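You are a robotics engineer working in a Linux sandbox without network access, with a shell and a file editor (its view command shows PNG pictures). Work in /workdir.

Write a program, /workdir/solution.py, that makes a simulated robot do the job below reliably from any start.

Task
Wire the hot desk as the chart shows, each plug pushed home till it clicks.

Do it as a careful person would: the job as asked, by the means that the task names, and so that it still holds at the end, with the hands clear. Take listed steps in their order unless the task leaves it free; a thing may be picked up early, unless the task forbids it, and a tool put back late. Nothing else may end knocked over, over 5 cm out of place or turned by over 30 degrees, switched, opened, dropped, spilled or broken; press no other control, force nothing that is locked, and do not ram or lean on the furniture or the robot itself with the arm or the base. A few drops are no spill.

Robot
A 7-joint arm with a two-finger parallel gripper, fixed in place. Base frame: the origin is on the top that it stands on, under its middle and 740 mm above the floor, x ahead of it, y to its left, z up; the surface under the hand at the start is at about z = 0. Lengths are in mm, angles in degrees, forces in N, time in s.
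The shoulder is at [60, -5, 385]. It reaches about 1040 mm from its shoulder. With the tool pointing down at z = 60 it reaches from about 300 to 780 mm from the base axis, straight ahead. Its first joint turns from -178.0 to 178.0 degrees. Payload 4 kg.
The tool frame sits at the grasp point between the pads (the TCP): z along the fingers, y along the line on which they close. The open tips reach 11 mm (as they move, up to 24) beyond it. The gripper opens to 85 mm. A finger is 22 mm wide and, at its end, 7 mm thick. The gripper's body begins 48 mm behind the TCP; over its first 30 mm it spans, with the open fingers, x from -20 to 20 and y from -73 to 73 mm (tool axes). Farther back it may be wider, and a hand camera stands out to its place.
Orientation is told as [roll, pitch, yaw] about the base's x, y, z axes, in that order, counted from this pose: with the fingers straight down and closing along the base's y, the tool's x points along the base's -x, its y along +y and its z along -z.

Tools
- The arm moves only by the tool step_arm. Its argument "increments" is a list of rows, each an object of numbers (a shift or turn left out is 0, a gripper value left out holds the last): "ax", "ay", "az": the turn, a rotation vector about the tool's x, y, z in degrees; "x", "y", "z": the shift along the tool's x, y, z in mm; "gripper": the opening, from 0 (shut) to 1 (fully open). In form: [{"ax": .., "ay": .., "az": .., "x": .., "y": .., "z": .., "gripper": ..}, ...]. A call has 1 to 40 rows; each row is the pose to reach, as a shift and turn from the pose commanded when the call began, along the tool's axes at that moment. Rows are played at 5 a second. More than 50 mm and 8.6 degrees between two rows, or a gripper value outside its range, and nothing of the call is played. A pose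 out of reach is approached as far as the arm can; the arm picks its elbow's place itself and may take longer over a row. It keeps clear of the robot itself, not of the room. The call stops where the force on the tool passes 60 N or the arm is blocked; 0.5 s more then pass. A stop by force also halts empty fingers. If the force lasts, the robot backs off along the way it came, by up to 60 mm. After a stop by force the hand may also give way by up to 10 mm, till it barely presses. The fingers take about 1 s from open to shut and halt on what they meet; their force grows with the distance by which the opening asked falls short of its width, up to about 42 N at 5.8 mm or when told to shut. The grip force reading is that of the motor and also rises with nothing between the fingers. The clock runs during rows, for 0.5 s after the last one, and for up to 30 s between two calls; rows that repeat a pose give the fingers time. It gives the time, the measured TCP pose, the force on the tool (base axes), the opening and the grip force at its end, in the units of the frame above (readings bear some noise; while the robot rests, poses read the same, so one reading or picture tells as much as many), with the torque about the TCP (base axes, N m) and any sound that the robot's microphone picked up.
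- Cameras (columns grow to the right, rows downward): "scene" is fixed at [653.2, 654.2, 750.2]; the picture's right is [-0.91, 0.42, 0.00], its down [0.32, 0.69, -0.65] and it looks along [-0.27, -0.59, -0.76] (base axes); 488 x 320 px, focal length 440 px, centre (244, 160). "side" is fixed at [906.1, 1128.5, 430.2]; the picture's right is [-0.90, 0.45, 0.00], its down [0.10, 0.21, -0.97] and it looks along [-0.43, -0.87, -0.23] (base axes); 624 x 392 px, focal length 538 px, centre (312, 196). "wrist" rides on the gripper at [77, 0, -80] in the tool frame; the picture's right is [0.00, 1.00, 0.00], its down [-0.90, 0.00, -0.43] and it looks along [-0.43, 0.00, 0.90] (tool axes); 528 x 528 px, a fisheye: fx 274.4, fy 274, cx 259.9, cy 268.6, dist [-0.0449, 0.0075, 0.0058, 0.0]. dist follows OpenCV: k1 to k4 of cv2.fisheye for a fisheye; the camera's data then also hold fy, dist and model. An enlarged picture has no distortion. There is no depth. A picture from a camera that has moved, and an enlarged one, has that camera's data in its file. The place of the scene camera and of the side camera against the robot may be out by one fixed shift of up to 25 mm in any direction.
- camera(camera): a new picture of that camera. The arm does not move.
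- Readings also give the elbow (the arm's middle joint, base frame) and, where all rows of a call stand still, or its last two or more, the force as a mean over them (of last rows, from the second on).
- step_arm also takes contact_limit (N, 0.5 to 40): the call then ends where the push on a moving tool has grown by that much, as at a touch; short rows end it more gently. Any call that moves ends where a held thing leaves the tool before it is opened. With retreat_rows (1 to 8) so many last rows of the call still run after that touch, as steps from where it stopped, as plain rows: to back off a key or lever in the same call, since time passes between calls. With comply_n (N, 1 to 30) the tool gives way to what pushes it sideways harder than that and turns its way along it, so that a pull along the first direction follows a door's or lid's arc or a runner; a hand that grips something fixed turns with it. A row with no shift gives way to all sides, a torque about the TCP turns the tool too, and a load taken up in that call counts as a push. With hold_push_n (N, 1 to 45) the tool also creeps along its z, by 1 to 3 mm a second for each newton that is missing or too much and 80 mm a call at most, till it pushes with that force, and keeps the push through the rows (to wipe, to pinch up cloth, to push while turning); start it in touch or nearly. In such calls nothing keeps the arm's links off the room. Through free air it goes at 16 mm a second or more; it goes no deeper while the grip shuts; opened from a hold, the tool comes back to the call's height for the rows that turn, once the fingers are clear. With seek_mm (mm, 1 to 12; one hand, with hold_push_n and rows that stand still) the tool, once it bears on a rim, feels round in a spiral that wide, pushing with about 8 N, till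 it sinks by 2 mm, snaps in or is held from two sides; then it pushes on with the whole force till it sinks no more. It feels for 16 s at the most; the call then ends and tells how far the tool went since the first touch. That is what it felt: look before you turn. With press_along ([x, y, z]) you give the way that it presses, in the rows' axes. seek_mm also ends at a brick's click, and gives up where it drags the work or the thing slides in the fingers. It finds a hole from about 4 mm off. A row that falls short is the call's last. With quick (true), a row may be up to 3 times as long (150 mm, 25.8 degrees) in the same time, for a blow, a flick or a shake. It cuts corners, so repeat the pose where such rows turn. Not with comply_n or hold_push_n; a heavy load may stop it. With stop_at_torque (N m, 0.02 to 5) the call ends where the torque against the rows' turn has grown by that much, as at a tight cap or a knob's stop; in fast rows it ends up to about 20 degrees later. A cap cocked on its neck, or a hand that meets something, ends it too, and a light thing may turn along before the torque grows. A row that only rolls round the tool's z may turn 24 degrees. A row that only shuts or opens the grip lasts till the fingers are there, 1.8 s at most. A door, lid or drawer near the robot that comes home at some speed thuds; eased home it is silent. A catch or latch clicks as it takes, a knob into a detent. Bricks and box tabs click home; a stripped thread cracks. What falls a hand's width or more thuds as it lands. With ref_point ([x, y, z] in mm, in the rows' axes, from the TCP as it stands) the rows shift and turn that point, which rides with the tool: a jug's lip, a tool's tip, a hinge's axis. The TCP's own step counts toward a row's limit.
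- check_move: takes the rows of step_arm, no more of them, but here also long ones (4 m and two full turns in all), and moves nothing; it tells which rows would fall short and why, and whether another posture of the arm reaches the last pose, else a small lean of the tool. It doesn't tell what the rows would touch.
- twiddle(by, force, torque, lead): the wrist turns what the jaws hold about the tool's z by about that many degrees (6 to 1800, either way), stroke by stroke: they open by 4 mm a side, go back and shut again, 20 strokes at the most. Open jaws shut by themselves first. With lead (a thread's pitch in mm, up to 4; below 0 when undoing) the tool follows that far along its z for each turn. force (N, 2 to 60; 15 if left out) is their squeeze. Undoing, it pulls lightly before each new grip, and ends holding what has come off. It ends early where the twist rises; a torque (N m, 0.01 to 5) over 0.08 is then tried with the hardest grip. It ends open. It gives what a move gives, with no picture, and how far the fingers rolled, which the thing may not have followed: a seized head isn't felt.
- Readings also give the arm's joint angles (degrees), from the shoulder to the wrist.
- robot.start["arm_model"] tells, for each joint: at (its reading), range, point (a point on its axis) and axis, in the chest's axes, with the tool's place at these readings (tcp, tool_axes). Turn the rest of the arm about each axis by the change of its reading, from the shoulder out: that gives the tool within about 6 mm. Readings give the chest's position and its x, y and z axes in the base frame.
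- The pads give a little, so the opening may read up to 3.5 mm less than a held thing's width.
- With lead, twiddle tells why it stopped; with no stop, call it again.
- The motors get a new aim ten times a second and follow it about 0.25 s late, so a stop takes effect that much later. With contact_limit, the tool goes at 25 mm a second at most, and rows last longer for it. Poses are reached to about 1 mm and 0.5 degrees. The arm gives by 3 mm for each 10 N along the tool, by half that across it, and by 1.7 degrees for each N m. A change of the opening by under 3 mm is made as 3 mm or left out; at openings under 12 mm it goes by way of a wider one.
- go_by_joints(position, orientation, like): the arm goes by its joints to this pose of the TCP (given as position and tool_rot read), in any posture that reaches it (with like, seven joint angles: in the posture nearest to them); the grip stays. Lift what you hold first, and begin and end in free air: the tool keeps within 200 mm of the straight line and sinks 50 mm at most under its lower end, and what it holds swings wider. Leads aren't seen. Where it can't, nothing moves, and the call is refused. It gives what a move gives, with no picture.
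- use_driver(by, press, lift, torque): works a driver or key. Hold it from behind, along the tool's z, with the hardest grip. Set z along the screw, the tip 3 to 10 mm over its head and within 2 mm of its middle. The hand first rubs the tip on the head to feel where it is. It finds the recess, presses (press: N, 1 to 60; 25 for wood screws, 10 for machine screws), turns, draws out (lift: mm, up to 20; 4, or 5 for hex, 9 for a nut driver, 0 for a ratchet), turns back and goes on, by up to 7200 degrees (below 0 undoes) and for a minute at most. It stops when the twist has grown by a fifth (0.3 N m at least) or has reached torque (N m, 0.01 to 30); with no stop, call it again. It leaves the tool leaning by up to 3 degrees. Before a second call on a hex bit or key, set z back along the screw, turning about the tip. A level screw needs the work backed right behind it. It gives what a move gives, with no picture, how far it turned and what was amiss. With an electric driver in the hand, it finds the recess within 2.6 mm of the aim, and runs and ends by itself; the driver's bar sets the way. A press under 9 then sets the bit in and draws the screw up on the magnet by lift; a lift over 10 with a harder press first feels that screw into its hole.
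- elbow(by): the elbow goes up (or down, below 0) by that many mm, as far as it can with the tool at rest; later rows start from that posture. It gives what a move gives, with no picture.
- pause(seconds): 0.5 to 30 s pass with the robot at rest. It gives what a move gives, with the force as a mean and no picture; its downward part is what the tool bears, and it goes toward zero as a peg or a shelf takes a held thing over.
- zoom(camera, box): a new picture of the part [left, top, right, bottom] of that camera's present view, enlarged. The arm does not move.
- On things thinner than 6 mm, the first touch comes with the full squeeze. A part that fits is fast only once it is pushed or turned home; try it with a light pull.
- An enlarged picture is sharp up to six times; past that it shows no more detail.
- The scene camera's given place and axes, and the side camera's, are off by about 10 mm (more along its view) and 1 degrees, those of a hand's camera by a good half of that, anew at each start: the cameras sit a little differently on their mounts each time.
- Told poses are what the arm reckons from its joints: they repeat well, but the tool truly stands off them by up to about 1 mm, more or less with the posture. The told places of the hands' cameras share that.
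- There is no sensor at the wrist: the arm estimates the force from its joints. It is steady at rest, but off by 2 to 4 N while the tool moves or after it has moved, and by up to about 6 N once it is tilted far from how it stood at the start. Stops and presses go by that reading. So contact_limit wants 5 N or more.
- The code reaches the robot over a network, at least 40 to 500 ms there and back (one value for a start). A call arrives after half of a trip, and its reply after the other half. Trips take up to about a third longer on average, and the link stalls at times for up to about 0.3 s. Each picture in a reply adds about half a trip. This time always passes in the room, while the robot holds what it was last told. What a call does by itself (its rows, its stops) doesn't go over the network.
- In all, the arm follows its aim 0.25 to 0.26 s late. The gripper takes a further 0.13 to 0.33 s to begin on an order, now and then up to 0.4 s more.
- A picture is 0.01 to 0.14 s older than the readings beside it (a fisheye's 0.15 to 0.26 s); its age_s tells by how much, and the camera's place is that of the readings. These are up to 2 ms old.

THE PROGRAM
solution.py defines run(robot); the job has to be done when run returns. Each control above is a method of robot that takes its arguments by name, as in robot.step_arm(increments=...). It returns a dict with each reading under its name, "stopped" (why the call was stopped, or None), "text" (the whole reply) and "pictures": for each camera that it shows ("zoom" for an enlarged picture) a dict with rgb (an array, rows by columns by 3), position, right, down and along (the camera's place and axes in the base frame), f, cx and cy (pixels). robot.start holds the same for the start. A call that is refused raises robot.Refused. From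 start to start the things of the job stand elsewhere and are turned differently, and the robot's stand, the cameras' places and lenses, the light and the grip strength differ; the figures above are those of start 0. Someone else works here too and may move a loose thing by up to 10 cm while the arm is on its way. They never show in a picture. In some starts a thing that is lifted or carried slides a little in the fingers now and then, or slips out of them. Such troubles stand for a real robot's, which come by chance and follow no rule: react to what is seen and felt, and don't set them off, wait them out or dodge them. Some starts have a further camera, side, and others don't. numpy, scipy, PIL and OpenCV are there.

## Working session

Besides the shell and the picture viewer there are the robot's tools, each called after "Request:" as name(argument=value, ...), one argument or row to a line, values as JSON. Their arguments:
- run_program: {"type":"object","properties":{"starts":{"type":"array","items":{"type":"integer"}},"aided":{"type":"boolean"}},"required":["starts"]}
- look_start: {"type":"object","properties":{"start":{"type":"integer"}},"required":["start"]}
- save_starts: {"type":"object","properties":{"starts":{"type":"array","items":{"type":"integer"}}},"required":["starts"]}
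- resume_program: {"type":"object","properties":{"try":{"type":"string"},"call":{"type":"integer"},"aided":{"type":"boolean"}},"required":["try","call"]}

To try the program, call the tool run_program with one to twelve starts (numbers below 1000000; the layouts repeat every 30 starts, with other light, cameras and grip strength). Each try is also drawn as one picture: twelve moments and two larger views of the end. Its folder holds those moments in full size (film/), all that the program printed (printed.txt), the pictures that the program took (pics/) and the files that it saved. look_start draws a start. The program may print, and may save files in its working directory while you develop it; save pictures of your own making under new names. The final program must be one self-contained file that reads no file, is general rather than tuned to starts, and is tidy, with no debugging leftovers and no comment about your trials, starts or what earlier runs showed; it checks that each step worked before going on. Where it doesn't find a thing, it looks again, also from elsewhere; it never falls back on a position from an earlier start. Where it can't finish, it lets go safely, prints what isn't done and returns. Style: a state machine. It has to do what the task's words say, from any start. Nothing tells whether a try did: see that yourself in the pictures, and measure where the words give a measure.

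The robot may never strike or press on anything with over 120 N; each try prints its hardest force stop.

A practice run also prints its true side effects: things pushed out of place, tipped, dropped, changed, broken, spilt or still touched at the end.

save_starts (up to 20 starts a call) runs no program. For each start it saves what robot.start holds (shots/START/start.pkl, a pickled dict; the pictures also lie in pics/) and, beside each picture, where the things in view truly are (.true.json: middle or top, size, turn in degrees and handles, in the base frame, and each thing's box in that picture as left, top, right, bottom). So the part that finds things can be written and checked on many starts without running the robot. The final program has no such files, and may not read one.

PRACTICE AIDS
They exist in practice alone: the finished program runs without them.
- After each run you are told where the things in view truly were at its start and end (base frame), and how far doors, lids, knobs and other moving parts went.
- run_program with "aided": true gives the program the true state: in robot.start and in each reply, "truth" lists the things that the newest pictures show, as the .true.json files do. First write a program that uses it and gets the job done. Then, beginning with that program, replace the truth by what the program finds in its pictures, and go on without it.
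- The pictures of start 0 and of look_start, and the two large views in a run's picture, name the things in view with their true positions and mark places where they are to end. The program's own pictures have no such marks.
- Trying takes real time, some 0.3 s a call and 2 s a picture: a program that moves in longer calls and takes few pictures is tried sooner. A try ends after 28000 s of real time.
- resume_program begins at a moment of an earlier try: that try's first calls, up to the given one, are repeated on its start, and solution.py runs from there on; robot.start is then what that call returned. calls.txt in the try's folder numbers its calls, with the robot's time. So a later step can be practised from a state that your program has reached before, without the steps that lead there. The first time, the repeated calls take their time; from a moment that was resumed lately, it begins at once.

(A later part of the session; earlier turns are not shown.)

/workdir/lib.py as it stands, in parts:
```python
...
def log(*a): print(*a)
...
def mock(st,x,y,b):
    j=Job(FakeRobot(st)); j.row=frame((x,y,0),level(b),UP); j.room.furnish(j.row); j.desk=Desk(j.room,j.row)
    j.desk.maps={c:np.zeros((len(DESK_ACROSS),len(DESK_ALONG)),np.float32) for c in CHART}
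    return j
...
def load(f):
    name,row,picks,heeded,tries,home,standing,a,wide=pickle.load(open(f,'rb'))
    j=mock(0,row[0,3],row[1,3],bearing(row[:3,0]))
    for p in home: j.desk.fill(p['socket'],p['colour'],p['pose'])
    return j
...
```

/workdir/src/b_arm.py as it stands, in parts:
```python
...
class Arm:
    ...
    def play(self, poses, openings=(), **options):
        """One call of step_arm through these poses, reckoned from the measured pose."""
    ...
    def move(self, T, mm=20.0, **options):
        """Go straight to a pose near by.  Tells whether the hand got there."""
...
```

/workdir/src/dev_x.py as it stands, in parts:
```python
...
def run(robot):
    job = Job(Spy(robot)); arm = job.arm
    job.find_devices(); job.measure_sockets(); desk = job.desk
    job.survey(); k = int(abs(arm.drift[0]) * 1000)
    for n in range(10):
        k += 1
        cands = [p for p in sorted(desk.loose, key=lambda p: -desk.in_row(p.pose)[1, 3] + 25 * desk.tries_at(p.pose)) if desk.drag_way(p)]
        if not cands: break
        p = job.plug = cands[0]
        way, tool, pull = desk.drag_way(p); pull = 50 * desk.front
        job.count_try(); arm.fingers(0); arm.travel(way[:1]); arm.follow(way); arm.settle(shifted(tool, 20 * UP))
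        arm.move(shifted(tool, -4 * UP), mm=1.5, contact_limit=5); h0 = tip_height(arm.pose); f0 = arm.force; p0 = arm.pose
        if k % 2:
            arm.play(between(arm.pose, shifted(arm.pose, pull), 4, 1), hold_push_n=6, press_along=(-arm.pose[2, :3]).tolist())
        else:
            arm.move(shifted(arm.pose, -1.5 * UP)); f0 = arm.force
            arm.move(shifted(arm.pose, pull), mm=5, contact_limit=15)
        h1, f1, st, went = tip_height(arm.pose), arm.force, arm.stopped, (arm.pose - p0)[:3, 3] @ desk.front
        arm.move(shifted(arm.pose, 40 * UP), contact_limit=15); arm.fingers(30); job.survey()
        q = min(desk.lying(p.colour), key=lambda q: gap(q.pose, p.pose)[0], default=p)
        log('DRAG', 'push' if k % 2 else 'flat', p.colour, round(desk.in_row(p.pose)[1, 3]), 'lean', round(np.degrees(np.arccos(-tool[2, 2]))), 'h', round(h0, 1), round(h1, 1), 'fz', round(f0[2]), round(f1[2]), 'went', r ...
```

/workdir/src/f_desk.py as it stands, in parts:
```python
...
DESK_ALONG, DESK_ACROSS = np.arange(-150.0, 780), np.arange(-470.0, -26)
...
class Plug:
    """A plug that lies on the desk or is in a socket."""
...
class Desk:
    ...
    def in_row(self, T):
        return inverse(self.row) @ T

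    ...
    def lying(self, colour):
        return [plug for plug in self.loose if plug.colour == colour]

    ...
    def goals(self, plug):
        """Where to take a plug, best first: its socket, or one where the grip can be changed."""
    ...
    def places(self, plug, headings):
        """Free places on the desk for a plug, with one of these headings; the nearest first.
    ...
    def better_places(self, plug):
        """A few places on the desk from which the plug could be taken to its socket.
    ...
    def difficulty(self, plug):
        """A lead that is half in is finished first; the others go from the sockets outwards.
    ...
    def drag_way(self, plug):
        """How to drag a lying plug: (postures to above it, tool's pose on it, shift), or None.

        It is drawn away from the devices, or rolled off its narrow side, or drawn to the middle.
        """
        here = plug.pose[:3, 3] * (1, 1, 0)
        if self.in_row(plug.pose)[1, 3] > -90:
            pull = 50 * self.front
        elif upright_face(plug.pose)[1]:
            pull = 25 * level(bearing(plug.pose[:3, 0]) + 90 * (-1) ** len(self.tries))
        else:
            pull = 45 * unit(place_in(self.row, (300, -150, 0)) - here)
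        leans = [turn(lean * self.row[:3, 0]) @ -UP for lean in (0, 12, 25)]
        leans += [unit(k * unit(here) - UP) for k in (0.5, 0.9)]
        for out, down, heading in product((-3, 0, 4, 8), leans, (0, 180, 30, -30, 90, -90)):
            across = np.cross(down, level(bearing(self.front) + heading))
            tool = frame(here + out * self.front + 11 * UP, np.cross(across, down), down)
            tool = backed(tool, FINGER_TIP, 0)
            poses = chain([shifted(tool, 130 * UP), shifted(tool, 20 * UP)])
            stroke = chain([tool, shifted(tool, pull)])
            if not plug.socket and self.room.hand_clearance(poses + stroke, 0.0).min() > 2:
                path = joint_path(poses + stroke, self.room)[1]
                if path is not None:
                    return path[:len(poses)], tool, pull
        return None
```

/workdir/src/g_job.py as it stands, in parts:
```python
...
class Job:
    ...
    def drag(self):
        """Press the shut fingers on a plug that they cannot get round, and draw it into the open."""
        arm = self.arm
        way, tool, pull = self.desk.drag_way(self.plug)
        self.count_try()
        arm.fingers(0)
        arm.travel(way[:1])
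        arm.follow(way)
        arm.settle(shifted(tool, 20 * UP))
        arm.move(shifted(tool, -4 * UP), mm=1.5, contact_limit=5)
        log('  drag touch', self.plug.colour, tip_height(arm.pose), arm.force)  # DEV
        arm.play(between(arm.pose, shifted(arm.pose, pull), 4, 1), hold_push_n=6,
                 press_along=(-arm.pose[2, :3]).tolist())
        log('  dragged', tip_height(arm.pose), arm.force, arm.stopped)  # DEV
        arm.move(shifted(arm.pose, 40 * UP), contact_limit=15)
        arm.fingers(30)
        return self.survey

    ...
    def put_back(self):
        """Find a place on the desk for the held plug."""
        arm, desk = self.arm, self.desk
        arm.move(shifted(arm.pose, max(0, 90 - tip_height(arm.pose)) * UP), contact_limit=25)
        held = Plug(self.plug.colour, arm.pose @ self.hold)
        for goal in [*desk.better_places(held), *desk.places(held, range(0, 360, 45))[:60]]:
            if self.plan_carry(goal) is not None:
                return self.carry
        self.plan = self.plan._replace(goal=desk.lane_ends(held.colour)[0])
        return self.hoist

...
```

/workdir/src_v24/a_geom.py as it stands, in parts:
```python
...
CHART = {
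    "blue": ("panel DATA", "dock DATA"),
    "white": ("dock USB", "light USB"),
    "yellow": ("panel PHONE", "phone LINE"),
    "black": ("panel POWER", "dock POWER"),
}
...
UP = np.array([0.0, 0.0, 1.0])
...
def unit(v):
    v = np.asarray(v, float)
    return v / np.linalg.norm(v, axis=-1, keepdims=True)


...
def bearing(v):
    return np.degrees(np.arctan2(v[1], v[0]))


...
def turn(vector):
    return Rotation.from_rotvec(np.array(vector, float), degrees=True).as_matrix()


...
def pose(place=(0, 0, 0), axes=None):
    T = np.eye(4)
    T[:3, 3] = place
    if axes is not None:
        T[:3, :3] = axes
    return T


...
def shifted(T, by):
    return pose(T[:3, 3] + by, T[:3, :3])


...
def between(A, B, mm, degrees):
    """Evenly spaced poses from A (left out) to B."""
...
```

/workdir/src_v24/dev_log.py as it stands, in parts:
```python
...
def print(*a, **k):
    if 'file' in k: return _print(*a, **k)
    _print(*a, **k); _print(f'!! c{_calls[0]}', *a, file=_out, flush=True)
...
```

Request:
run_program(
  starts=[203,204,206,200],
)

```text
start 203: the program ran to its end; ended at 556 s after 265 calls; force stops 0; side effects: none; picture: runs/036_start203/film.png
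truly, at the start (base frame, mm): blue lead middle [479.0, 43.0, 4.0]; blue plug middle [607.0, 196.0, 7.0], turned -46.0 degrees; blue plug middle [334.0, -89.0, 7.0], turned 118.0 degrees; white lead middle [426.0, 109.0, 2.0]; white plug middle [579.0, 239.0, 5.0], turned -50.0 degrees; white plug middle [273.0, -20.0, 5.0], turned 130.0 degrees; yellow lead middle [376.0, 4.0, 4.0]; yellow plug middle [522.0, 138.0, 7.0], turned -57.0 degrees; yellow plug middle [241.0, -145.0, 7.0], turned 133.0 degrees; black lead middle [398.0, 19.0, 3.0]; black plug middle [571.0, 113.0, 6.0], turned -52.0 degrees; black plug middle [236.0, -91.0, 6.0], turned 136.0 degrees
truly, at the end (base frame, mm): blue lead middle [458.0, 74.0, 4.0]; blue plug middle [584.0, 231.0, 7.0], turned -46.0 degrees; blue plug middle [336.0, -87.0, 7.0], turned 139.0 degrees; white lead middle [419.0, 118.0, 2.0]; white plug middle [574.0, 246.0, 5.0], turned -59.0 degrees; white plug middle [273.0, -20.0, 5.0], turned 130.0 degrees; yellow lead middle [370.0, 6.0, 4.0]; yellow plug middle [493.0, 167.0, 7.0], turned -37.0 degrees; yellow plug middle [239.0, -147.0, 7.0], turned 135.0 degrees; black lead middle [390.0, 33.0, 3.0]; black plug middle [533.0, 171.0, 6.0], turned -42.0 degrees; black plug middle [234.0, -93.0, 6.0], turned 132.0 degrees; wiring chart middle [762.0, -50.0, 140.0], turned -133.0 degrees

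start 204: the program ran to its end; ended at 390 s after 229 calls; force stops 0; side effects: none; picture: runs/036_start204/film.png
truly, at the start (base frame, mm): blue lead middle [501.0, 147.0, 3.0]; blue plug middle [303.0, 187.0, 7.0], turned 79.0 degrees; blue plug middle [700.0, 107.0, 7.0], turned -101.0 degrees; white lead middle [447.0, 245.0, 2.0]; white plug middle [246.0, 255.0, 5.0], turned 87.0 degrees; white plug middle [647.0, 231.0, 5.0], turned -94.0 degrees; yellow lead middle [696.0, 260.0, 3.0]; yellow plug middle [497.0, 265.0, 7.0], turned 80.0 degrees; yellow plug middle [894.0, 247.0, 7.0], turned -101.0 degrees; black lead middle [624.0, 279.0, 4.0]; black plug middle [429.0, 319.0, 6.0], turned 80.0 degrees; black plug middle [817.0, 227.0, 6.0], turned -105.0 degrees; axle plate middle [95.0, 440.0, 14.0], turned 90.0 degrees; plate rest middle [95.0, 395.0, 5.0], turned 0.0 degrees; axle plate middle [95.0, 350.0, 14.0], turned 90.0 degrees; thumb nut middle [135.0, 265.0, 7.0], turned 180.0 degrees
truly, at the end (base frame, mm): blue lead middle [501.0, 147.0, 3.0]; blue plug middle [303.0, 187.0, 7.0], turned 79.0 degrees; blue plug middle [700.0, 107.0, 7.0], turned -101.0 degrees; white lead middle [446.0, 225.0, 2.0]; white plug middle [246.0, 242.0, 5.0], turned 83.0 degrees; white plug middle [647.0, 213.0, 5.0], turned -93.0 degrees; yellow lead middle [697.0, 252.0, 3.0]; yellow plug middle [496.0, 230.0, 7.0], turned 102.0 degrees; yellow plug middle [897.0, 239.0, 7.0], turned -99.0 degrees; black lead middle [621.0, 259.0, 4.0]; black plug middle [425.0, 242.0, 6.0], turned 103.0 degrees; black plug middle [818.0, 227.0, 6.0], turned -107.0 degrees; wiring chart middle [560.0, 587.0, 140.0], turned 7.0 degrees

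start 206: the program ran to its end; ended at 446 s after 246 calls; force stops 0; side effects: none; picture: runs/036_start206/film.png
truly, at the start (base frame, mm): blue lead middle [437.0, 323.0, 3.0]; blue plug middle [591.0, 454.0, 7.0], turned -49.0 degrees; blue plug middle [284.0, 190.0, 7.0], turned 131.0 degrees; white lead middle [474.0, 295.0, 2.0]; white plug middle [626.0, 426.0, 5.0], turned -49.0 degrees; white plug middle [322.0, 165.0, 5.0], turned 133.0 degrees; yellow lead middle [339.0, 98.0, 5.0]; yellow plug middle [414.0, 280.0, 7.0], turned -33.0 degrees; yellow plug middle [243.0, -70.0, 7.0], turned 137.0 degrees; black lead middle [397.0, 148.0, 3.0]; black plug middle [556.0, 270.0, 6.0], turned -53.0 degrees; black plug middle [234.0, 30.0, 6.0], turned 128.0 degrees; wiring chart middle [674.0, -31.0, 140.0], turned -137.0 degrees
truly, at the end (base frame, mm): blue lead middle [428.0, 331.0, 3.0]; blue plug middle [546.0, 492.0, 7.0], turned -19.0 degrees; blue plug middle [270.0, 209.0, 7.0], turned 124.0 degrees; white lead middle [460.0, 314.0, 2.0]; white plug middle [587.0, 469.0, 5.0], turned -40.0 degrees; white plug middle [316.0, 174.0, 5.0], turned 125.0 degrees; yellow lead middle [337.0, 101.0, 5.0]; yellow plug middle [414.0, 284.0, 7.0], turned -34.0 degrees; yellow plug middle [243.0, -70.0, 7.0], turned 136.0 degrees; black lead middle [379.0, 169.0, 3.0]; black plug middle [501.0, 328.0, 6.0], turned -38.0 degrees; black plug middle [235.0, 30.0, 6.0], turned 125.0 degrees; wiring chart middle [674.0, -31.0, 140.0], turned -137.0 degrees

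start 200: the program crashed; ended at 237 s after 147 calls; force stops 0; side effects: none; picture: runs/036_start200/film.png
truly, at the start (base frame, mm): blue lead middle [634.0, 101.0, 3.0]; blue plug middle [432.0, 84.0, 7.0], turned 102.0 degrees; blue plug middle [835.0, 91.0, 7.0], turned -95.0 degrees; white lead middle [546.0, 161.0, 2.0]; white plug middle [354.0, 105.0, 5.0], turned 105.0 degrees; white plug middle [739.0, 215.0, 5.0], turned -74.0 degrees; yellow lead middle [734.0, 264.0, 3.0]; yellow plug middle [532.0, 266.0, 7.0], turned 90.0 degrees; yellow plug middle [937.0, 263.0, 7.0], turned -90.0 degrees; black lead middle [534.0, 302.0, 3.0]; black plug middle [335.0, 276.0, 6.0], turned 97.0 degrees; black plug middle [733.0, 328.0, 6.0], turned -83.0 degrees; axle plate middle [95.0, 350.0, 14.0], turned 90.0 degrees; axle plate middle [95.0, 440.0, 14.0], turned 90.0 degrees; plate rest middle [95.0, 395.0, 5.0], turned 0.0 degrees; thumb nut middle [135.0, 265.0, 7.0], turned 180.0 degrees
truly, at the end (base frame, mm): blue lead middle [634.0, 101.0, 3.0]; blue plug middle [432.0, 84.0, 7.0], turned 102.0 degrees; blue plug middle [835.0, 91.0, 7.0], turned -95.0 degrees; white lead middle [546.0, 161.0, 2.0]; white plug middle [354.0, 105.0, 5.0], turned 105.0 degrees; white plug middle [739.0, 215.0, 5.0], turned -74.0 degrees; yellow lead middle [734.0, 264.0, 3.0]; yellow plug middle [532.0, 266.0, 7.0], turned 90.0 degrees; yellow plug middle [937.0, 263.0, 7.0], turned -90.0 degrees; black lead middle [534.0, 299.0, 3.0]; black plug middle [337.0, 261.0, 6.0], turned 100.0 degrees; black plug middle [733.0, 328.0, 6.0], turned -83.0 degrees
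solution.py:2314: RuntimeWarning: invalid value encountered in arccos
  log('DRAG', 'push' if k % 2 else 'flat', p.colour, round(desk.in_row(p.pose)[1, 3]), 'lean', round(np.degrees(np.arccos(-tool[2, 2]))), 'h', round(h0, 1), round(h1, 1), 'fz', round(f0[2]), round(f1[2]), 'went', round(went), 'moved', round((q.pose - p.pose)[:3, 3] @ desk.front), str(st)[:30])
Traceback (most recent call last):
  File "solution.py", line 2314, in run
    log('DRAG', 'push' if k % 2 else 'flat', p.colour, round(desk.in_row(p.pose)[1, 3]), 'lean', round(np.degrees(np.arccos(-tool[2, 2]))), 'h', round(h0, 1), round(h1, 1), 'fz', round(f0[2]), round(f1[2]), 'went', round(went), 'moved', round((q.pose - p.pose)[:3, 3] @ desk.front), str(st)[:30])
                                                                                                 ~~~~~^^^^^^^^^^^^^^^^^^^^^^^^^^^^^^^^^^^^
ValueError: cannot convert float NaN to integer
```

```bash
cd /workdir; grep -h DRAG runs/036_*/log.txt | cut -d']' -f2- | sort
```

```text
 DRAG flat black -102 lean 0 h 12.2 10.5 fz 4 0 went 50 moved 8 None
 DRAG flat black -104 lean 0 h 11.9 10.7 fz 2 0 went 50 moved 14 None
 DRAG flat black -114 lean 0 h 11.8 10.5 fz 3 -1 went 50 moved 14 None
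 DRAG flat black -148 lean 0 h 11.9 10.2 fz 3 0 went 51 moved 10 None
 DRAG flat black -158 lean 0 h 12.0 10.2 fz 3 1 went 49 moved 6 None
 DRAG flat black -56 lean 25 h 17.3 15.7 fz 1 0 went 50 moved 0 None
 DRAG flat black -56 lean 25 h 17.3 16.0 fz 3 1 went 49 moved 0 None
 DRAG flat black -66 lean 0 h 11.8 10.6 fz 4 1 went 50 moved 14 None
 DRAG flat black -90 lean 0 h 12.2 10.6 fz 3 0 went 50 moved 12 None
 DRAG flat blue -120 lean 0 h 13.3 11.9 fz 4 -1 went 50 moved 14 None
 DRAG flat blue -94 lean 0 h 13.2 12.0 fz 3 -1 went 50 moved 16 None
 DRAG flat white -132 lean 0 h 9.8 7.9 fz 4 2 went 50 moved 12 None
 DRAG flat white -142 lean 0 h 10.1 8.0 fz 3 0 went 49 moved 18 None
 DRAG flat white -154 lean 0 h 9.7 8.1 fz 3 0 went 50 moved 18 None
 DRAG flat white -186 lean 0 h 10.2 8.4 fz 3 -1 went 50 moved 18 None
 DRAG flat yellow -120 lean 0 h 12.8 11.4 fz 4 1 went 51 moved 18 None
 DRAG flat yellow -146 lean 0 h 13.2 11.5 fz 4 0 went 50 moved 8 None
 DRAG push black -110 lean 0 h 12.0 8.8 fz 2 3 went 50 moved 12 None
 DRAG push black -118 lean 0 h 11.9 6.8 fz 1 0 went 50 moved 16 None
 DRAG push black -122 lean 0 h 12.4 4.0 fz 0 3 went 50 moved 8 None
 DRAG push black -128 lean 0 h 11.8 8.7 fz 1 2 went 51 moved 16 None
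 DRAG push black -134 lean 0 h 12.1 5.2 fz 0 -1 went 50 moved 14 None
 DRAG push black -56 lean 25 h 17.1 5.4 fz 0 6 went 46 moved 0 None
 DRAG push black -60 lean 0 h 12.1 10.6 fz 1 2 went 50 moved 16 None
 DRAG push black -76 lean 0 h 12.2 9.0 fz 0 2 went 50 moved 14 None
 DRAG push black -80 lean 0 h 11.8 7.6 fz 0 0 went 50 moved 16 None
 DRAG push black -82 lean 0 h 11.9 7.9 fz 1 0 went 50 moved 22 None
 DRAG push black -96 lean 0 h 11.8 9.0 fz 1 1 went 50 moved 18 None
 DRAG push white -162 lean 0 h 10.3 10.7 fz 1 6 went 48 moved 24 None
 DRAG push white -174 lean 0 h 9.8 4.1 fz 1 0 went 50 moved 12 None
 DRAG push yellow -126 lean 0 h 13.1 11.1 fz 1 -1 went 50 moved 18 None
 DRAG push yellow -138 lean 27 h 15.6 2.8 fz 2 4 went 49 moved 8 None
 DRAG push yellow -140 lean 0 h 12.9 7.0 fz 0 0 went 51 moved 14 None
```

```bash
cd /workdir && for r in runs/034_* runs/028_*; do echo "$r calls $(wc -l < $r/calls.txt) drags $(grep -c 'drag touch' $r/log.txt) hoists $(grep -c 'plan HOIST' $r/log.txt) detours $(grep -c 'plan (None' $r/log.txt) setbacks $(grep -c '^!!' $r/log.txt) putoff $(grep -c 'put off' $r/log.txt)"; done
```

```text
runs/034_start198 calls 575 drags 0 hoists 0 detours 1 setbacks 1 putoff 0
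runs/034_start199 calls 548 drags 0 hoists 0 detours 0 setbacks 1 putoff 0
runs/034_start200 calls 1743 drags 2 hoists 3 detours 8 setbacks 8 putoff 2
runs/034_start201 calls 543 drags 0 hoists 0 detours 0 setbacks 1 putoff 0
runs/034_start202 calls 545 drags 0 hoists 0 detours 0 setbacks 1 putoff 0
runs/034_start203 calls 2894 drags 11 hoists 9 detours 2 setbacks 25 putoff 4
runs/034_start204 calls 1191 drags 1 hoists 2 detours 8 setbacks 4 putoff 2
runs/034_start205 calls 557 drags 0 hoists 0 detours 0 setbacks 1 putoff 0
runs/034_start206 calls 1933 drags 3 hoists 3 detours 9 setbacks 31 putoff 1
runs/034_start207 calls 639 drags 0 hoists 0 detours 1 setbacks 1 putoff 1
runs/034_start208 calls 900 drags 1 hoists 0 detours 3 setbacks 6 putoff 0
runs/034_start209 calls 619 drags 0 hoists 0 detours 2 setbacks 1 putoff 0
runs/028_start150 calls 649 drags 1 hoists 0 detours 1 setbacks 2 putoff 0
runs/028_start153 calls 615 drags 0 hoists 0 detours 2 setbacks 1 putoff 0
runs/028_start156 calls 729 drags 1 hoists 0 detours 2 setbacks 3 putoff 0
runs/028_start158 calls 1989 drags 1 hoists 7 detours 2 setbacks 7 putoff 0
runs/028_start159 calls 575 drags 1 hoists 0 detours 0 setbacks 1 putoff 0
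runs/028_start160 calls 609 drags 1 hoists 0 detours 1 setbacks 1 putoff 0
runs/028_start161 calls 646 drags 1 hoists 0 detours 2 setbacks 2 putoff 0
runs/028_start162 calls 913 drags 0 hoists 0 detours 1 setbacks 4 putoff 0
runs/028_start163 calls 686 drags 0 hoists 0 detours 2 setbacks 2 putoff 0
runs/028_start164 calls 1472 drags 3 hoists 2 detours 5 setbacks 9 putoff 0
runs/028_start165 calls 513 drags 0 hoists 0 detours 0 setbacks 1 putoff 0
runs/028_start166 calls 1002 drags 2 hoists 2 detours 3 setbacks 3 putoff 0
```

```bash
cd /workdir && python3 - <<'E'
def rep(a,b):
    global s
    assert s.count(a)==1,(s.count(a),a); s=s.replace(a,b)
p='/workdir/src/g_job.py'; s=open(p).read()
rep('''        arm.play(between(arm.pose, shifted(arm.pose, pull), 4, 1), hold_push_n=6,
                 press_along=(-arm.pose[2, :3]).tolist())
''','''        arm.move(shifted(arm.pose, -1.5 * UP))
        arm.move(shifted(arm.pose, pull), mm=5, contact_limit=15)
''')
rep('''        for goal in [*desk.better_places(held), *desk.places(held, range(0, 360, 45))[:60]]:
''','''        for goal in [*islice(desk.better_places(held), 8),
                     *desk.places(held, range(0, 360, 45))[:60]]:
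''')
open(p,'w').write(s)
p='/workdir/src/f_desk.py'; s=open(p).read()
rep('pull = 50 * self.front','pull = 35 * self.front')
rep('pull = 45 * unit(','pull = 35 * unit(')
open(p,'w').write(s)
E
cat > t27.py <<'E'
from lib import *
import re
for r in sorted(glob.glob('runs/034_*'))+sorted(glob.glob('runs/028_*')):
    f=sorted(glob.glob(f'{r}/s*.pkl'),key=lambda s:int(s.split('/s')[-1][:-4]))[0]
    row=pickle.load(open(f,'rb'))[1]; j=mock(0,row[0,3],row[1,3],bearing(row[:3,0])); d=j.desk
    for l in open(f'{r}/log.txt'):
        m=re.search(r'spot (\w+) \[\s*(-?\d+)\.\s+(-?\d+)\.\s*\] (-?\d+)',l)
        if m: d.loose.append(Plug(m[1],j.row@pose((int(m[2]),int(m[3]),7),turn([0,0,int(m[4])]))))
        if '> choose' in l: break
    for c in CHART:
        P=[d.in_row(p.pose) for p in d.lying(c)]
        if len(P)==2:
            pts=np.array([T[:2,3]-[DESK_ALONG[0],DESK_ACROSS[0]] for T in P]).astype(int)
            cv2.line(d.maps[c],tuple(pts[0]),tuple(pts[1]),1.0,5)
    print(r[-3:],int(r[-3:])%30,[(p.colour[:3],*d.in_row(p.pose)[:2,3].round().astype(int).tolist(),round(float(d.difficulty(p)),1),d.goals(p)[0].socket) for p in sorted(d.loose,key=d.difficulty)[:3]])
E
python3 t27.py; ./build.sh
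```

```text
198 18 [('bla', 420, -56, 5.1, 'panel POWER'), ('yel', 536, -60, 5.5, 'panel PHONE'), ('bla', 18, -66, 6.6, 'dock POWER')]
199 19 [('bla', 456, -86, 6.4, 'panel POWER'), ('bla', 56, -114, 6.9, 'dock POWER'), ('whi', 372, -240, 10.3, 'dock USB')]
200 20 [('bla', 446, -56, 5.4, 'panel POWER'), ('yel', 648, -122, 7.2, 'panel SPARE'), ('bla', 50, -108, 8.0, 'dock POWER')]
201 21 [('yel', 578, -98, 6.0, 'panel SPARE'), ('bla', 480, -66, 6.6, 'panel POWER'), ('yel', 176, -80, 7.1, 'panel SPARE')]
202 22 [('bla', 442, -68, 5.7, 'panel POWER'), ('bla', 42, -106, 7.2, 'dock POWER'), ('yel', 222, -100, 7.4, 'panel PHONE')]
203 23 [('yel', 200, -112, 8.2, 'panel SPARE'), ('bla', 562, -152, 8.3, 'panel POWER'), ('bla', 180, -60, 8.5, 'panel POWER')]
204 24 [('yel', 606, -138, 7.5, 'panel SPARE'), ('bla', 532, -158, 8.2, 'panel POWER'), ('whi', 362, -154, 8.4, 'dock USB')]
205 25 [('bla', 490, -82, 6.0, 'panel POWER'), ('bla', 90, -98, 6.8, 'panel POWER'), ('yel', 518, -150, 9.3, 'panel SPARE')]
206 26 [('bla', 480, -140, 7.1, 'panel POWER'), ('bla', 84, -84, 7.8, 'panel POWER'), ('whi', 322, -174, 9.0, 'dock USB')]
207 27 [('bla', 104, -60, 5.9, 'panel POWER'), ('bla', 504, -74, 6.2, 'panel POWER'), ('whi', -38, -174, 9.1, 'light USB')]
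208 28 [('yel', 618, -58, 5.6, 'panel SPARE'), ('bla', 148, -70, 7.6, 'panel POWER'), ('bla', 530, -152, 7.8, 'panel POWER')]
209 29 [('bla', 86, -68, 5.9, 'dock POWER'), ('bla', 486, -92, 6.2, 'panel POWER'), ('yel', 622, -112, 6.8, 'panel PHONE')]
150 0 [('bla', 462, -56, 5.1, 'panel POWER'), ('yel', 650, -56, 6.4, 'panel PHONE'), ('bla', 64, -92, 7.7, 'panel POWER')]
153 3 [('yel', 584, -66, 6.1, 'panel PHONE'), ('bla', 92, -52, 6.6, 'panel POWER'), ('bla', 484, -124, 7.9, 'panel POWER')]
156 6 [('bla', 424, -54, 4.8, 'panel POWER'), ('yel', 164, -112, 6.4, 'panel DATA'), ('yel', 564, -70, 6.9, 'panel DATA')]
158 8 [('bla', 494, -60, 5.2, 'panel POWER'), ('bla', 92, -76, 6.9, 'panel POWER'), ('yel', 572, -118, 6.9, 'panel PHONE')]
159 9 [('bla', 138, -56, 5.7, 'panel POWER'), ('bla', 536, -88, 6.9, 'panel POWER'), ('yel', 564, -144, 7.4, 'panel PHONE')]
160 10 [('bla', 472, -58, 5.1, 'panel POWER'), ('yel', 624, -62, 5.2, 'panel SPARE'), ('bla', 72, -76, 7.4, 'dock POWER')]
161 11 [('bla', 516, -64, 5.3, 'panel POWER'), ('bla', 114, -76, 6.7, 'panel POWER'), ('yel', 606, -58, 8.0, 'panel PHONE')]
162 12 [('bla', 538, -72, 5.6, 'panel POWER'), ('bla', 140, -82, 6.4, 'panel POWER'), ('yel', 128, -114, 7.1, 'dock DATA')]
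163 13 [('bla', 498, -158, 7.7, 'panel POWER'), ('whi', 412, -164, 8.0, 'dock USB'), ('bla', 112, -80, 8.1, 'panel POWER')]
164 14 [('bla', 534, -86, 5.9, 'panel POWER'), ('bla', 134, -82, 6.3, 'panel POWER'), ('yel', 94, -124, 9.1, 'panel SPARE')]
165 15 [('bla', 150, -70, 6.6, 'dock POWER'), ('bla', 540, -156, 7.9, 'panel POWER'), ('whi', 360, -180, 9.6, 'dock USB')]
166 16 [('bla', 450, -58, 5.5, 'panel POWER'), ('bla', 50, -62, 6.8, 'dock POWER'), ('yel', 604, -58, 8.7, 'panel DATA')]
2293 solution.py
```

Request:
run_program(
  starts=[230,233,234,236,238,218,224,216,222,226,237,223],
)

```text
start 230: the program ran to its end; ended at 1169 s after 565 calls; force stops 0; side effects: none; picture: runs/037_start230/film.png
truly, at the start (base frame, mm): blue lead middle [634.0, 102.0, 3.0]; blue plug middle [432.0, 84.0, 7.0], turned 102.0 degrees; blue plug middle [835.0, 91.0, 7.0], turned -95.0 degrees; white lead middle [546.0, 161.0, 2.0]; white plug middle [354.0, 105.0, 5.0], turned 105.0 degrees; white plug middle [739.0, 216.0, 5.0], turned -74.0 degrees; yellow lead middle [734.0, 264.0, 3.0]; yellow plug middle [532.0, 266.0, 7.0], turned 90.0 degrees; yellow plug middle [937.0, 263.0, 7.0], turned -90.0 degrees; black lead middle [534.0, 302.0, 3.0]; black plug middle [335.0, 276.0, 6.0], turned 98.0 degrees; black plug middle [733.0, 328.0, 6.0], turned -83.0 degrees; wiring chart middle [457.0, 610.0, 140.0], turned 1.0 degrees; thumb nut middle [135.0, 265.0, 7.0], turned 180.0 degrees; corner brush middle [135.0, 192.0, 11.0], turned 180.0 degrees; axle plate middle [95.0, 350.0, 14.0], turned 90.0 degrees
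truly, at the end (base frame, mm): blue lead middle [515.0, 415.0, 136.0]; blue plug middle [405.0, 385.0, 44.0], turned -180.0 degrees; blue plug middle [585.0, 385.0, 52.0], turned -180.0 degrees; white lead middle [369.0, 434.0, 121.0]; white plug middle [285.0, 385.0, 38.0], turned -180.0 degrees; white plug middle [450.0, 385.0, 46.0], turned -180.0 degrees; yellow lead middle [724.0, 422.0, 137.0]; yellow plug middle [635.0, 385.0, 51.0], turned -180.0 degrees; yellow plug middle [787.0, 385.0, 42.0], turned -180.0 degrees; black lead middle [447.0, 445.0, 102.0]; black plug middle [360.0, 385.0, 45.0], turned 90.0 degrees; black plug middle [535.0, 385.0, 53.0], turned -180.0 degrees
All plugs are home.

start 233: the program ran to its end; ended at 1372 s after 745 calls; force stops 1, the hardest at 60 N; side effects: none; picture: runs/037_start233/film.png
truly, at the start (base frame, mm): blue lead middle [479.0, 43.0, 4.0]; blue plug middle [607.0, 196.0, 7.0], turned -46.0 degrees; blue plug middle [334.0, -89.0, 7.0], turned 118.0 degrees; white lead middle [426.0, 109.0, 2.0]; white plug middle [579.0, 239.0, 5.0], turned -50.0 degrees; white plug middle [273.0, -20.0, 5.0], turned 130.0 degrees; yellow lead middle [376.0, 4.0, 4.0]; yellow plug middle [522.0, 138.0, 7.0], turned -57.0 degrees; yellow plug middle [241.0, -145.0, 7.0], turned 133.0 degrees; black lead middle [398.0, 19.0, 3.0]; black plug middle [571.0, 113.0, 6.0], turned -52.0 degrees; black plug middle [236.0, -91.0, 6.0], turned 136.0 degrees; wiring chart middle [762.0, -50.0, 140.0], turned -133.0 degrees; corner brush middle [712.0, 440.0, 11.0], turned 45.0 degrees; thumb nut middle [764.0, 389.0, 7.0], turned 45.0 degrees
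truly, at the end (base frame, mm): blue lead middle [588.0, 22.0, 70.0]; blue plug middle [658.0, 113.0, 44.0], turned 45.0 degrees; blue plug middle [530.0, -15.0, 52.0], turned 44.0 degrees; white lead middle [711.0, 115.0, 132.0]; white plug middle [743.0, 198.0, 38.0], turned 45.0 degrees; white plug middle [626.0, 82.0, 46.0], turned 45.0 degrees; yellow lead middle [478.0, -108.0, 81.0]; yellow plug middle [495.0, -49.0, 52.0], turned 45.0 degrees; yellow plug middle [387.0, -157.0, 42.0], turned 45.0 degrees; black lead middle [591.0, 53.0, 71.0]; black plug middle [689.0, 145.0, 45.0], turned 45.0 degrees; black plug middle [565.0, 22.0, 54.0], turned -46.0 degrees
The blue plug has come loose from panel DATA.
All plugs are home.

start 234: the program ran to its end; ended at 2384 s after 1306 calls; force stops 0; side effects: none; picture: runs/037_start234/film.png
truly, at the start (base frame, mm): blue lead middle [501.0, 147.0, 3.0]; blue plug middle [303.0, 187.0, 7.0], turned 79.0 degrees; blue plug middle [700.0, 107.0, 7.0], turned -101.0 degrees; white lead middle [447.0, 245.0, 2.0]; white plug middle [246.0, 255.0, 5.0], turned 87.0 degrees; white plug middle [647.0, 231.0, 5.0], turned -94.0 degrees; yellow lead middle [696.0, 260.0, 3.0]; yellow plug middle [497.0, 265.0, 7.0], turned 80.0 degrees; yellow plug middle [894.0, 247.0, 7.0], turned -101.0 degrees; black lead middle [624.0, 279.0, 4.0]; black plug middle [429.0, 319.0, 6.0], turned 80.0 degrees; black plug middle [817.0, 227.0, 6.0], turned -105.0 degrees; axle plate middle [95.0, 440.0, 14.0], turned 90.0 degrees; plate rest middle [95.0, 395.0, 5.0], turned 0.0 degrees; axle plate middle [95.0, 350.0, 14.0], turned 90.0 degrees; thumb nut middle [135.0, 265.0, 7.0], turned 180.0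 degrees
truly, at the end (base frame, mm): blue lead middle [518.0, 418.0, 132.0]; blue plug middle [405.0, 385.0, 44.0], turned 180.0 degrees; blue plug middle [585.0, 385.0, 52.0], turned 180.0 degrees; white lead middle [367.0, 439.0, 118.0]; white plug middle [285.0, 385.0, 38.0], turned -179.0 degrees; white plug middle [450.0, 385.0, 46.0], turned -180.0 degrees; yellow lead middle [726.0, 350.0, 54.0]; yellow plug middle [787.0, 385.0, 42.0], turned 180.0 degrees; yellow plug middle [635.0, 384.0, 52.0], turned -1.0 degrees; black lead middle [481.0, 380.0, 53.0]; black plug middle [534.0, 385.0, 54.0], turned 180.0 degrees; black plug middle [359.0, 385.0, 46.0], turned 180.0 degrees
insert: the yellow plug has shifted far in the fingers
The yellow plug has come loose from phone LINE.
take: the fingers did not close on the yellow plug alone
take: the fingers did not close on the yellow plug alone
take: the fingers did not close on the yellow plug alone
take: the fingers did not close on the yellow plug alone
take: the yellow plug does not come up
All plugs are home.

start 236: the program ran to its end; ended at 1305 s after 637 calls; force stops 0; side effects: none; picture: runs/037_start236/film.png
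truly, at the start (base frame, mm): blue lead middle [437.0, 323.0, 3.0]; blue plug middle [591.0, 455.0, 7.0], turned -49.0 degrees; blue plug middle [284.0, 190.0, 7.0], turned 131.0 degrees; white lead middle [474.0, 295.0, 2.0]; white plug middle [626.0, 426.0, 5.0], turned -49.0 degrees; white plug middle [321.0, 165.0, 5.0], turned 133.0 degrees; yellow lead middle [339.0, 98.0, 5.0]; yellow plug middle [414.0, 280.0, 7.0], turned -33.0 degrees; yellow plug middle [243.0, -70.0, 7.0], turned 137.0 degrees; black lead middle [397.0, 148.0, 3.0]; black plug middle [555.0, 270.0, 6.0], turned -53.0 degrees; black plug middle [234.0, 30.0, 6.0], turned 128.0 degrees; wiring chart middle [674.0, -30.0, 140.0], turned -137.0 degrees
truly, at the end (base frame, mm): blue lead middle [552.0, 100.0, 140.0]; blue plug middle [587.0, 184.0, 44.0], turned 45.0 degrees; blue plug middle [460.0, 57.0, 52.0], turned 45.0 degrees; white lead middle [595.0, 183.0, 60.0]; white plug middle [672.0, 269.0, 38.0], turned 44.0 degrees; white plug middle [556.0, 152.0, 46.0], turned 45.0 degrees; yellow lead middle [347.0, -64.0, 89.0]; yellow plug middle [317.0, -86.0, 42.0], turned -135.0 degrees; yellow plug middle [424.0, 21.0, 52.0], turned -135.0 degrees; black lead middle [527.0, 151.0, 53.0]; black plug middle [619.0, 216.0, 45.0], turned -46.0 degrees; black plug middle [495.0, 92.0, 53.0], turned 45.0 degrees
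take: the yellow plug does not come up
take: the fingers did not close on the yellow plug alone
All plugs are home.

start 238: the program ran to its end; ended at 1152 s after 605 calls; force stops 0; side effects: none; picture: runs/037_start238/film.png
truly, at the start (base frame, mm): blue lead middle [533.0, 198.0, 3.0]; blue plug middle [337.0, 250.0, 7.0], turned 75.0 degrees; blue plug middle [725.0, 136.0, 7.0], turned -104.0 degrees; white lead middle [510.0, 175.0, 4.0]; white plug middle [316.0, 129.0, 5.0], turned 103.0 degrees; white plug middle [705.0, 221.0, 5.0], turned -77.0 degrees; yellow lead middle [706.0, 295.0, 4.0]; yellow plug middle [507.0, 265.0, 7.0], turned 94.0 degrees; yellow plug middle [906.0, 325.0, 7.0], turned -83.0 degrees; black lead middle [624.0, 269.0, 3.0]; black plug middle [432.0, 314.0, 6.0], turned 86.0 degrees; black plug middle [817.0, 231.0, 6.0], turned -94.0 degrees; wiring chart middle [483.0, 604.0, 140.0], turned 0.0 degrees; thumb nut middle [135.0, 265.0, 7.0], turned 180.0 degrees; axle plate middle [95.0, 350.0, 14.0], turned 90.0 degrees; axle plate middle [95.0, 440.0, 14.0], turned 90.0 degrees
truly, at the end (base frame, mm): blue lead middle [515.0, 402.0, 142.0]; blue plug middle [405.0, 385.0, 44.0], turned 180.0 degrees; blue plug middle [585.0, 385.0, 51.0], turned -180.0 degrees; white lead middle [368.0, 427.0, 128.0]; white plug middle [285.0, 385.0, 38.0], turned -180.0 degrees; white plug middle [450.0, 385.0, 46.0], turned -180.0 degrees; yellow lead middle [713.0, 439.0, 119.0]; yellow plug middle [635.0, 385.0, 52.0], turned -180.0 degrees; yellow plug middle [787.0, 385.0, 42.0], turned 180.0 degrees; black lead middle [448.0, 423.0, 138.0]; black plug middle [360.0, 385.0, 45.0], turned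 -180.0 degrees; black plug middle [535.0, 385.0, 53.0], turned -180.0 degrees
All plugs are home.

start 218: the program ran to its end; ended at 1090 s after 573 calls; force stops 0; side effects: none; picture: runs/037_start218/film.png
truly, at the start (base frame, mm): blue lead middle [334.0, 175.0, 3.0]; blue plug middle [449.0, 342.0, 7.0], turned -35.0 degrees; blue plug middle [219.0, 8.0, 7.0], turned 145.0 degrees; white lead middle [459.0, 125.0, 2.0]; white plug middle [595.0, 272.0, 5.0], turned -43.0 degrees; white plug middle [324.0, -23.0, 5.0], turned 137.0 degrees; yellow lead middle [360.0, -17.0, 3.0]; yellow plug middle [503.0, 126.0, 7.0], turned -45.0 degrees; yellow plug middle [217.0, -160.0, 7.0], turned 135.0 degrees; black lead middle [451.0, 4.0, 3.0]; black plug middle [587.0, 151.0, 6.0], turned -43.0 degrees; black plug middle [315.0, -144.0, 6.0], turned 137.0 degrees; corner brush middle [677.0, 405.0, 11.0], turned 45.0 degrees; thumb nut middle [728.0, 354.0, 7.0], turned 45.0 degrees; corner brush middle [733.0, 462.0, 11.0], turned 45.0 degrees; thumb nut middle [785.0, 410.0, 7.0], turned 45.0 degrees
truly, at the end (base frame, mm): blue lead middle [590.0, -4.0, 139.0]; blue plug middle [623.0, 78.0, 44.0], turned 45.0 degrees; blue plug middle [495.0, -49.0, 52.0], turned 45.0 degrees; white lead middle [674.0, 79.0, 133.0]; white plug middle [707.0, 163.0, 38.0], turned 45.0 degrees; white plug middle [591.0, 46.0, 46.0], turned 45.0 degrees; yellow lead middle [420.0, -164.0, 145.0]; yellow plug middle [460.0, -85.0, 51.0], turned 45.0 degrees; yellow plug middle [352.0, -193.0, 42.0], turned 45.0 degrees; black lead middle [635.0, 5.0, 101.0]; black plug middle [654.0, 109.0, 45.0], turned -45.0 degrees; black plug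 middle [530.0, -14.0, 53.0], turned 45.0 degrees
All plugs are home.

start 224: the program ran to its end; ended at 1659 s after 857 calls; force stops 0; side effects: none; picture: runs/037_start224/film.png
truly, at the start (base frame, mm): blue lead middle [606.0, 133.0, 3.0]; blue plug middle [410.0, 184.0, 7.0], turned 74.0 degrees; blue plug middle [802.0, 84.0, 7.0], turned -104.0 degrees; white lead middle [550.0, 171.0, 2.0]; white plug middle [353.0, 134.0, 5.0], turned 100.0 degrees; white plug middle [747.0, 207.0, 5.0], turned -79.0 degrees; yellow lead middle [581.0, 256.0, 3.0]; yellow plug middle [378.0, 260.0, 7.0], turned 89.0 degrees; yellow plug middle [783.0, 251.0, 7.0], turned -91.0 degrees; black lead middle [620.0, 300.0, 3.0]; black plug middle [419.0, 302.0, 6.0], turned 89.0 degrees; black plug middle [820.0, 299.0, 6.0], turned -91.0 degrees; corner brush middle [135.0, 192.0, 11.0], turned 180.0 degrees; thumb nut middle [135.0, 265.0, 7.0], turned 180.0 degrees
truly, at the end (base frame, mm): blue lead middle [519.0, 400.0, 89.0]; blue plug middle [405.0, 385.0, 44.0], turned 180.0 degrees; blue plug middle [585.0, 385.0, 52.0], turned -180.0 degrees; white lead middle [372.0, 422.0, 132.0]; white plug middle [285.0, 385.0, 38.0], turned -180.0 degrees; white plug middle [450.0, 385.0, 46.0], turned 179.0 degrees; yellow lead middle [699.0, 389.0, 66.0]; yellow plug middle [788.0, 385.0, 42.0], turned 180.0 degrees; yellow plug middle [635.0, 385.0, 52.0], turned 180.0 degrees; black lead middle [457.0, 417.0, 73.0]; black plug middle [360.0, 385.0, 45.0], turned 0.0 degrees; black plug middle [535.0, 385.0, 53.0], turned -179.0 degrees
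insert: something is in the way above phone LINE
take: the fingers did not close on the yellow plug alone
take: the fingers did not close on the yellow plug alone
carry: the arm was held up on its way (the held thing left the tool; the commanded pose is now the measured one)
The black plug has come loose from panel POWER.
All plugs are home.

start 216: the program ran to its end; ended at 1524 s after 787 calls; force stops 0; side effects: none; picture: runs/037_start216/film.png
truly, at the start (base frame, mm): blue lead middle [264.0, 147.0, 3.0]; blue plug middle [383.0, 311.0, 7.0], turned -36.0 degrees; blue plug middle [145.0, -16.0, 7.0], turned 144.0 degrees; white lead middle [430.0, 214.0, 2.0]; white plug middle [546.0, 377.0, 5.0], turned -35.0 degrees; white plug middle [313.0, 50.0, 5.0], turned 145.0 degrees; yellow lead middle [350.0, 5.0, 3.0]; yellow plug middle [477.0, 162.0, 7.0], turned -39.0 degrees; yellow plug middle [222.0, -153.0, 7.0], turned 141.0 degrees; black lead middle [461.0, 91.0, 3.0]; black plug middle [597.0, 238.0, 6.0], turned -44.0 degrees; black plug middle [333.0, -64.0, 6.0], turned 143.0 degrees; wiring chart middle [616.0, -131.0, 140.0], turned -128.0 degrees
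truly, at the end (base frame, mm): blue lead middle [488.0, 27.0, 71.0]; blue plug middle [460.0, -14.0, 52.0], turned 45.0 degrees; blue plug middle [587.0, 113.0, 43.0], turned 45.0 degrees; white lead middle [567.0, 173.0, 54.0]; white plug middle [671.0, 199.0, 38.0], turned 45.0 degrees; white plug middle [554.0, 82.0, 46.0], turned 45.0 degrees; yellow lead middle [400.0, -152.0, 112.0]; yellow plug middle [424.0, -50.0, 52.0], turned 46.0 degrees; yellow plug middle [317.0, -157.0, 42.0], turned 45.0 degrees; black lead middle [582.0, 65.0, 142.0]; black plug middle [619.0, 145.0, 45.0], turned -45.0 degrees; black plug middle [495.0, 21.0, 54.0], turned 45.0 degrees
take: the white plug has shifted far in the fingers
push_home: the black plug does not click into panel POWER
take: the black plug has shifted far in the fingers
All plugs are home.

start 222: the program ran to its end; ended at 2506 s after 1226 calls; force stops 1, the hardest at 235 N; side effects: none; picture: runs/037_start222/film.png
truly, at the start (base frame, mm): blue lead middle [293.0, 143.0, 3.0]; blue plug middle [443.0, 279.0, 7.0], turned -48.0 degrees; blue plug middle [143.0, 7.0, 7.0], turned 132.0 degrees; white lead middle [403.0, 158.0, 2.0]; white plug middle [534.0, 310.0, 5.0], turned -41.0 degrees; white plug middle [273.0, 5.0, 5.0], turned 139.0 degrees; yellow lead middle [324.0, 10.0, 3.0]; yellow plug middle [467.0, 154.0, 7.0], turned -45.0 degrees; yellow plug middle [181.0, -133.0, 7.0], turned 135.0 degrees; black lead middle [343.0, -23.0, 3.0]; black plug middle [480.0, 122.0, 6.0], turned -43.0 degrees; black plug middle [205.0, -169.0, 6.0], turned 137.0 degrees; wiring chart middle [651.0, -83.0, 140.0], turned -142.0 degrees
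truly, at the end (base frame, mm): blue lead middle [487.0, -22.0, 79.0]; blue plug middle [458.0, -49.0, 55.0], turned -86.0 degrees; blue plug middle [552.0, 9.0, 41.0], turned 26.0 degrees; white lead middle [601.0, 59.0, 116.0]; white plug middle [637.0, 163.0, 38.0], turned 45.0 degrees; white plug middle [520.0, 46.0, 46.0], turned 45.0 degrees; yellow lead middle [363.0, -141.0, 100.0]; yellow plug middle [389.0, -85.0, 52.0], turned 46.0 degrees; yellow plug middle [281.0, -193.0, 42.0], turned -135.0 degrees; black lead middle [541.0, 25.0, 68.0]; black plug middle [583.0, 110.0, 45.0], turned -135.0 degrees; black plug middle [459.0, -14.0, 53.0], turned 45.0 degrees
take: the blue plug has slipped out
take: the blue plug does not come up
The blue plug has come loose from panel DATA.
choose: no plug can be taken to its socket
choose: no plug can be taken to its socket
choose: no plug can be taken to its socket
choose: no plug can be taken to its socket
choose: no plug can be taken to its socket
choose: no plug can be taken to its socket
choose: no plug can be taken to its socket
choose: no plug can be taken to its socket
choose: no plug can be taken to its socket
choose: no plug can be taken to its socket
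choose: no plug can be taken to its socket
choose: no plug can be taken to its socket
choose: no plug can be taken to its socket
choose: no plug can be taken to its socket
choose: no plug can be taken to its socket
choose: no plug can be taken to its socket
choose: no plug can be taken to its socket
choose: no plug can be taken to its socket
choose: no plug can be taken to its socket
choose: no plug can be taken to its socket
choose: no plug can be taken to its socket
choose: no plug can be taken to its socket
choose: no plug can be taken to its socket
choose: no plug can be taken to its socket
choose: no plug can be taken to its socket
choose: no plug can be taken to its socket
choose: no plug can be taken to its socket
choose: no plug can be taken to its socket
Not done: blue lead at panel DATA, blue lead at dock DATA

start 226: the program ran to its end; ended at 1185 s after 660 calls; force stops 0; side effects: none; picture: runs/037_start226/film.png
truly, at the start (base frame, mm): blue lead middle [277.0, 181.0, 3.0]; blue plug middle [391.0, 348.0, 7.0], turned -34.0 degrees; blue plug middle [162.0, 14.0, 7.0], turned 146.0 degrees; white lead middle [402.0, 140.0, 2.0]; white plug middle [553.0, 271.0, 5.0], turned -49.0 degrees; white plug middle [249.0, 11.0, 5.0], turned 131.0 degrees; yellow lead middle [301.0, -16.0, 3.0]; yellow plug middle [367.0, 175.0, 7.0], turned -8.0 degrees; yellow plug middle [201.0, -190.0, 7.0], turned 147.0 degrees; black lead middle [452.0, 63.0, 3.0]; black plug middle [592.0, 206.0, 6.0], turned -44.0 degrees; black plug middle [311.0, -81.0, 6.0], turned 136.0 degrees; wiring chart middle [631.0, -102.0, 140.0], turned -146.0 degrees
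truly, at the end (base frame, mm): blue lead middle [527.0, 22.0, 143.0]; blue plug middle [587.0, 113.0, 44.0], turned 45.0 degrees; blue plug middle [460.0, -14.0, 52.0], turned 45.0 degrees; white lead middle [646.0, 107.0, 125.0]; white plug middle [672.0, 198.0, 38.0], turned 45.0 degrees; white plug middle [556.0, 81.0, 46.0], turned 45.0 degrees; yellow lead middle [398.0, -155.0, 111.0]; yellow plug middle [424.0, -49.0, 52.0], turned 45.0 degrees; yellow plug middle [317.0, -157.0, 42.0], turned 44.0 degrees; black lead middle [531.0, 52.0, 77.0]; black plug middle [495.0, 21.0, 53.0], turned 45.0 degrees; black plug middle [619.0, 145.0, 46.0], turned 45.0 degrees
take: the black plug has shifted far in the fingers
All plugs are home.

start 237: the program ran to its end; ended at 1376 s after 656 calls; force stops 1, the hardest at 60 N; side effects: none; picture: runs/037_start237/film.png
truly, at the start (base frame, mm): blue lead middle [427.0, 168.0, 4.0]; blue plug middle [605.0, 265.0, 7.0], turned -59.0 degrees; blue plug middle [251.0, 67.0, 7.0], turned 123.0 degrees; white lead middle [429.0, 206.0, 2.0]; white plug middle [572.0, 344.0, 5.0], turned -47.0 degrees; white plug middle [312.0, 47.0, 5.0], turned 150.0 degrees; yellow lead middle [312.0, 86.0, 3.0]; yellow plug middle [436.0, 244.0, 7.0], turned -43.0 degrees; yellow plug middle [196.0, -80.0, 7.0], turned 143.0 degrees; black lead middle [409.0, 30.0, 3.0]; black plug middle [557.0, 167.0, 6.0], turned -47.0 degrees; black plug middle [262.0, -106.0, 6.0], turned 133.0 degrees; wiring chart middle [636.0, -119.0, 140.0], turned -142.0 degrees
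truly, at the end (base frame, mm): blue lead middle [551.0, 64.0, 86.0]; blue plug middle [460.0, -14.0, 52.0], turned 45.0 degrees; blue plug middle [587.0, 113.0, 45.0], turned 45.0 degrees; white lead middle [587.0, 134.0, 53.0]; white plug middle [672.0, 198.0, 38.0], turned 46.0 degrees; white plug middle [555.0, 81.0, 46.0], turned 45.0 degrees; yellow lead middle [399.0, -159.0, 92.0]; yellow plug middle [424.0, -49.0, 52.0], turned 45.0 degrees; yellow plug middle [317.0, -157.0, 42.0], turned 45.0 degrees; black lead middle [528.0, 50.0, 72.0]; black plug middle [495.0, 21.0, 53.0], turned 45.0 degrees; black plug middle [619.0, 145.0, 45.0], turned 44.0 degrees
push_home: the white plug does not click into dock USB
All plugs are home.

start 223: the program ran to its end; ended at 994 s after 541 calls; force stops 0; side effects: none; picture: runs/037_start223/film.png
truly, at the start (base frame, mm): blue lead middle [532.0, 218.0, 3.0]; blue plug middle [707.0, 320.0, 7.0], turned -60.0 degrees; blue plug middle [357.0, 117.0, 7.0], turned 120.0 degrees; white lead middle [497.0, 137.0, 2.0]; white plug middle [662.0, 250.0, 5.0], turned -55.0 degrees; white plug middle [333.0, 22.0, 5.0], turned 125.0 degrees; yellow lead middle [433.0, 15.0, 3.0]; yellow plug middle [544.0, 183.0, 7.0], turned -37.0 degrees; yellow plug middle [313.0, -146.0, 7.0], turned 142.0 degrees; black lead middle [447.0, 63.0, 4.0]; black plug middle [608.0, 176.0, 6.0], turned -44.0 degrees; black plug middle [279.0, -41.0, 6.0], turned 130.0 degrees
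truly, at the end (base frame, mm): blue lead middle [629.0, 17.0, 130.0]; blue plug middle [658.0, 113.0, 44.0], turned 45.0 degrees; blue plug middle [531.0, -14.0, 52.0], turned 45.0 degrees; white lead middle [721.0, 104.0, 119.0]; white plug middle [743.0, 198.0, 38.0], turned 45.0 degrees; white plug middle [626.0, 81.0, 46.0], turned 45.0 degrees; yellow lead middle [476.0, -136.0, 130.0]; yellow plug middle [495.0, -49.0, 51.0], turned 45.0 degrees; yellow plug middle [388.0, -157.0, 42.0], turned 45.0 degrees; black lead middle [661.0, 46.0, 127.0]; black plug middle [690.0, 145.0, 45.0], turned 45.0 degrees; black plug middle [566.0, 21.0, 53.0], turned 45.0 degrees
All plugs are home.
```

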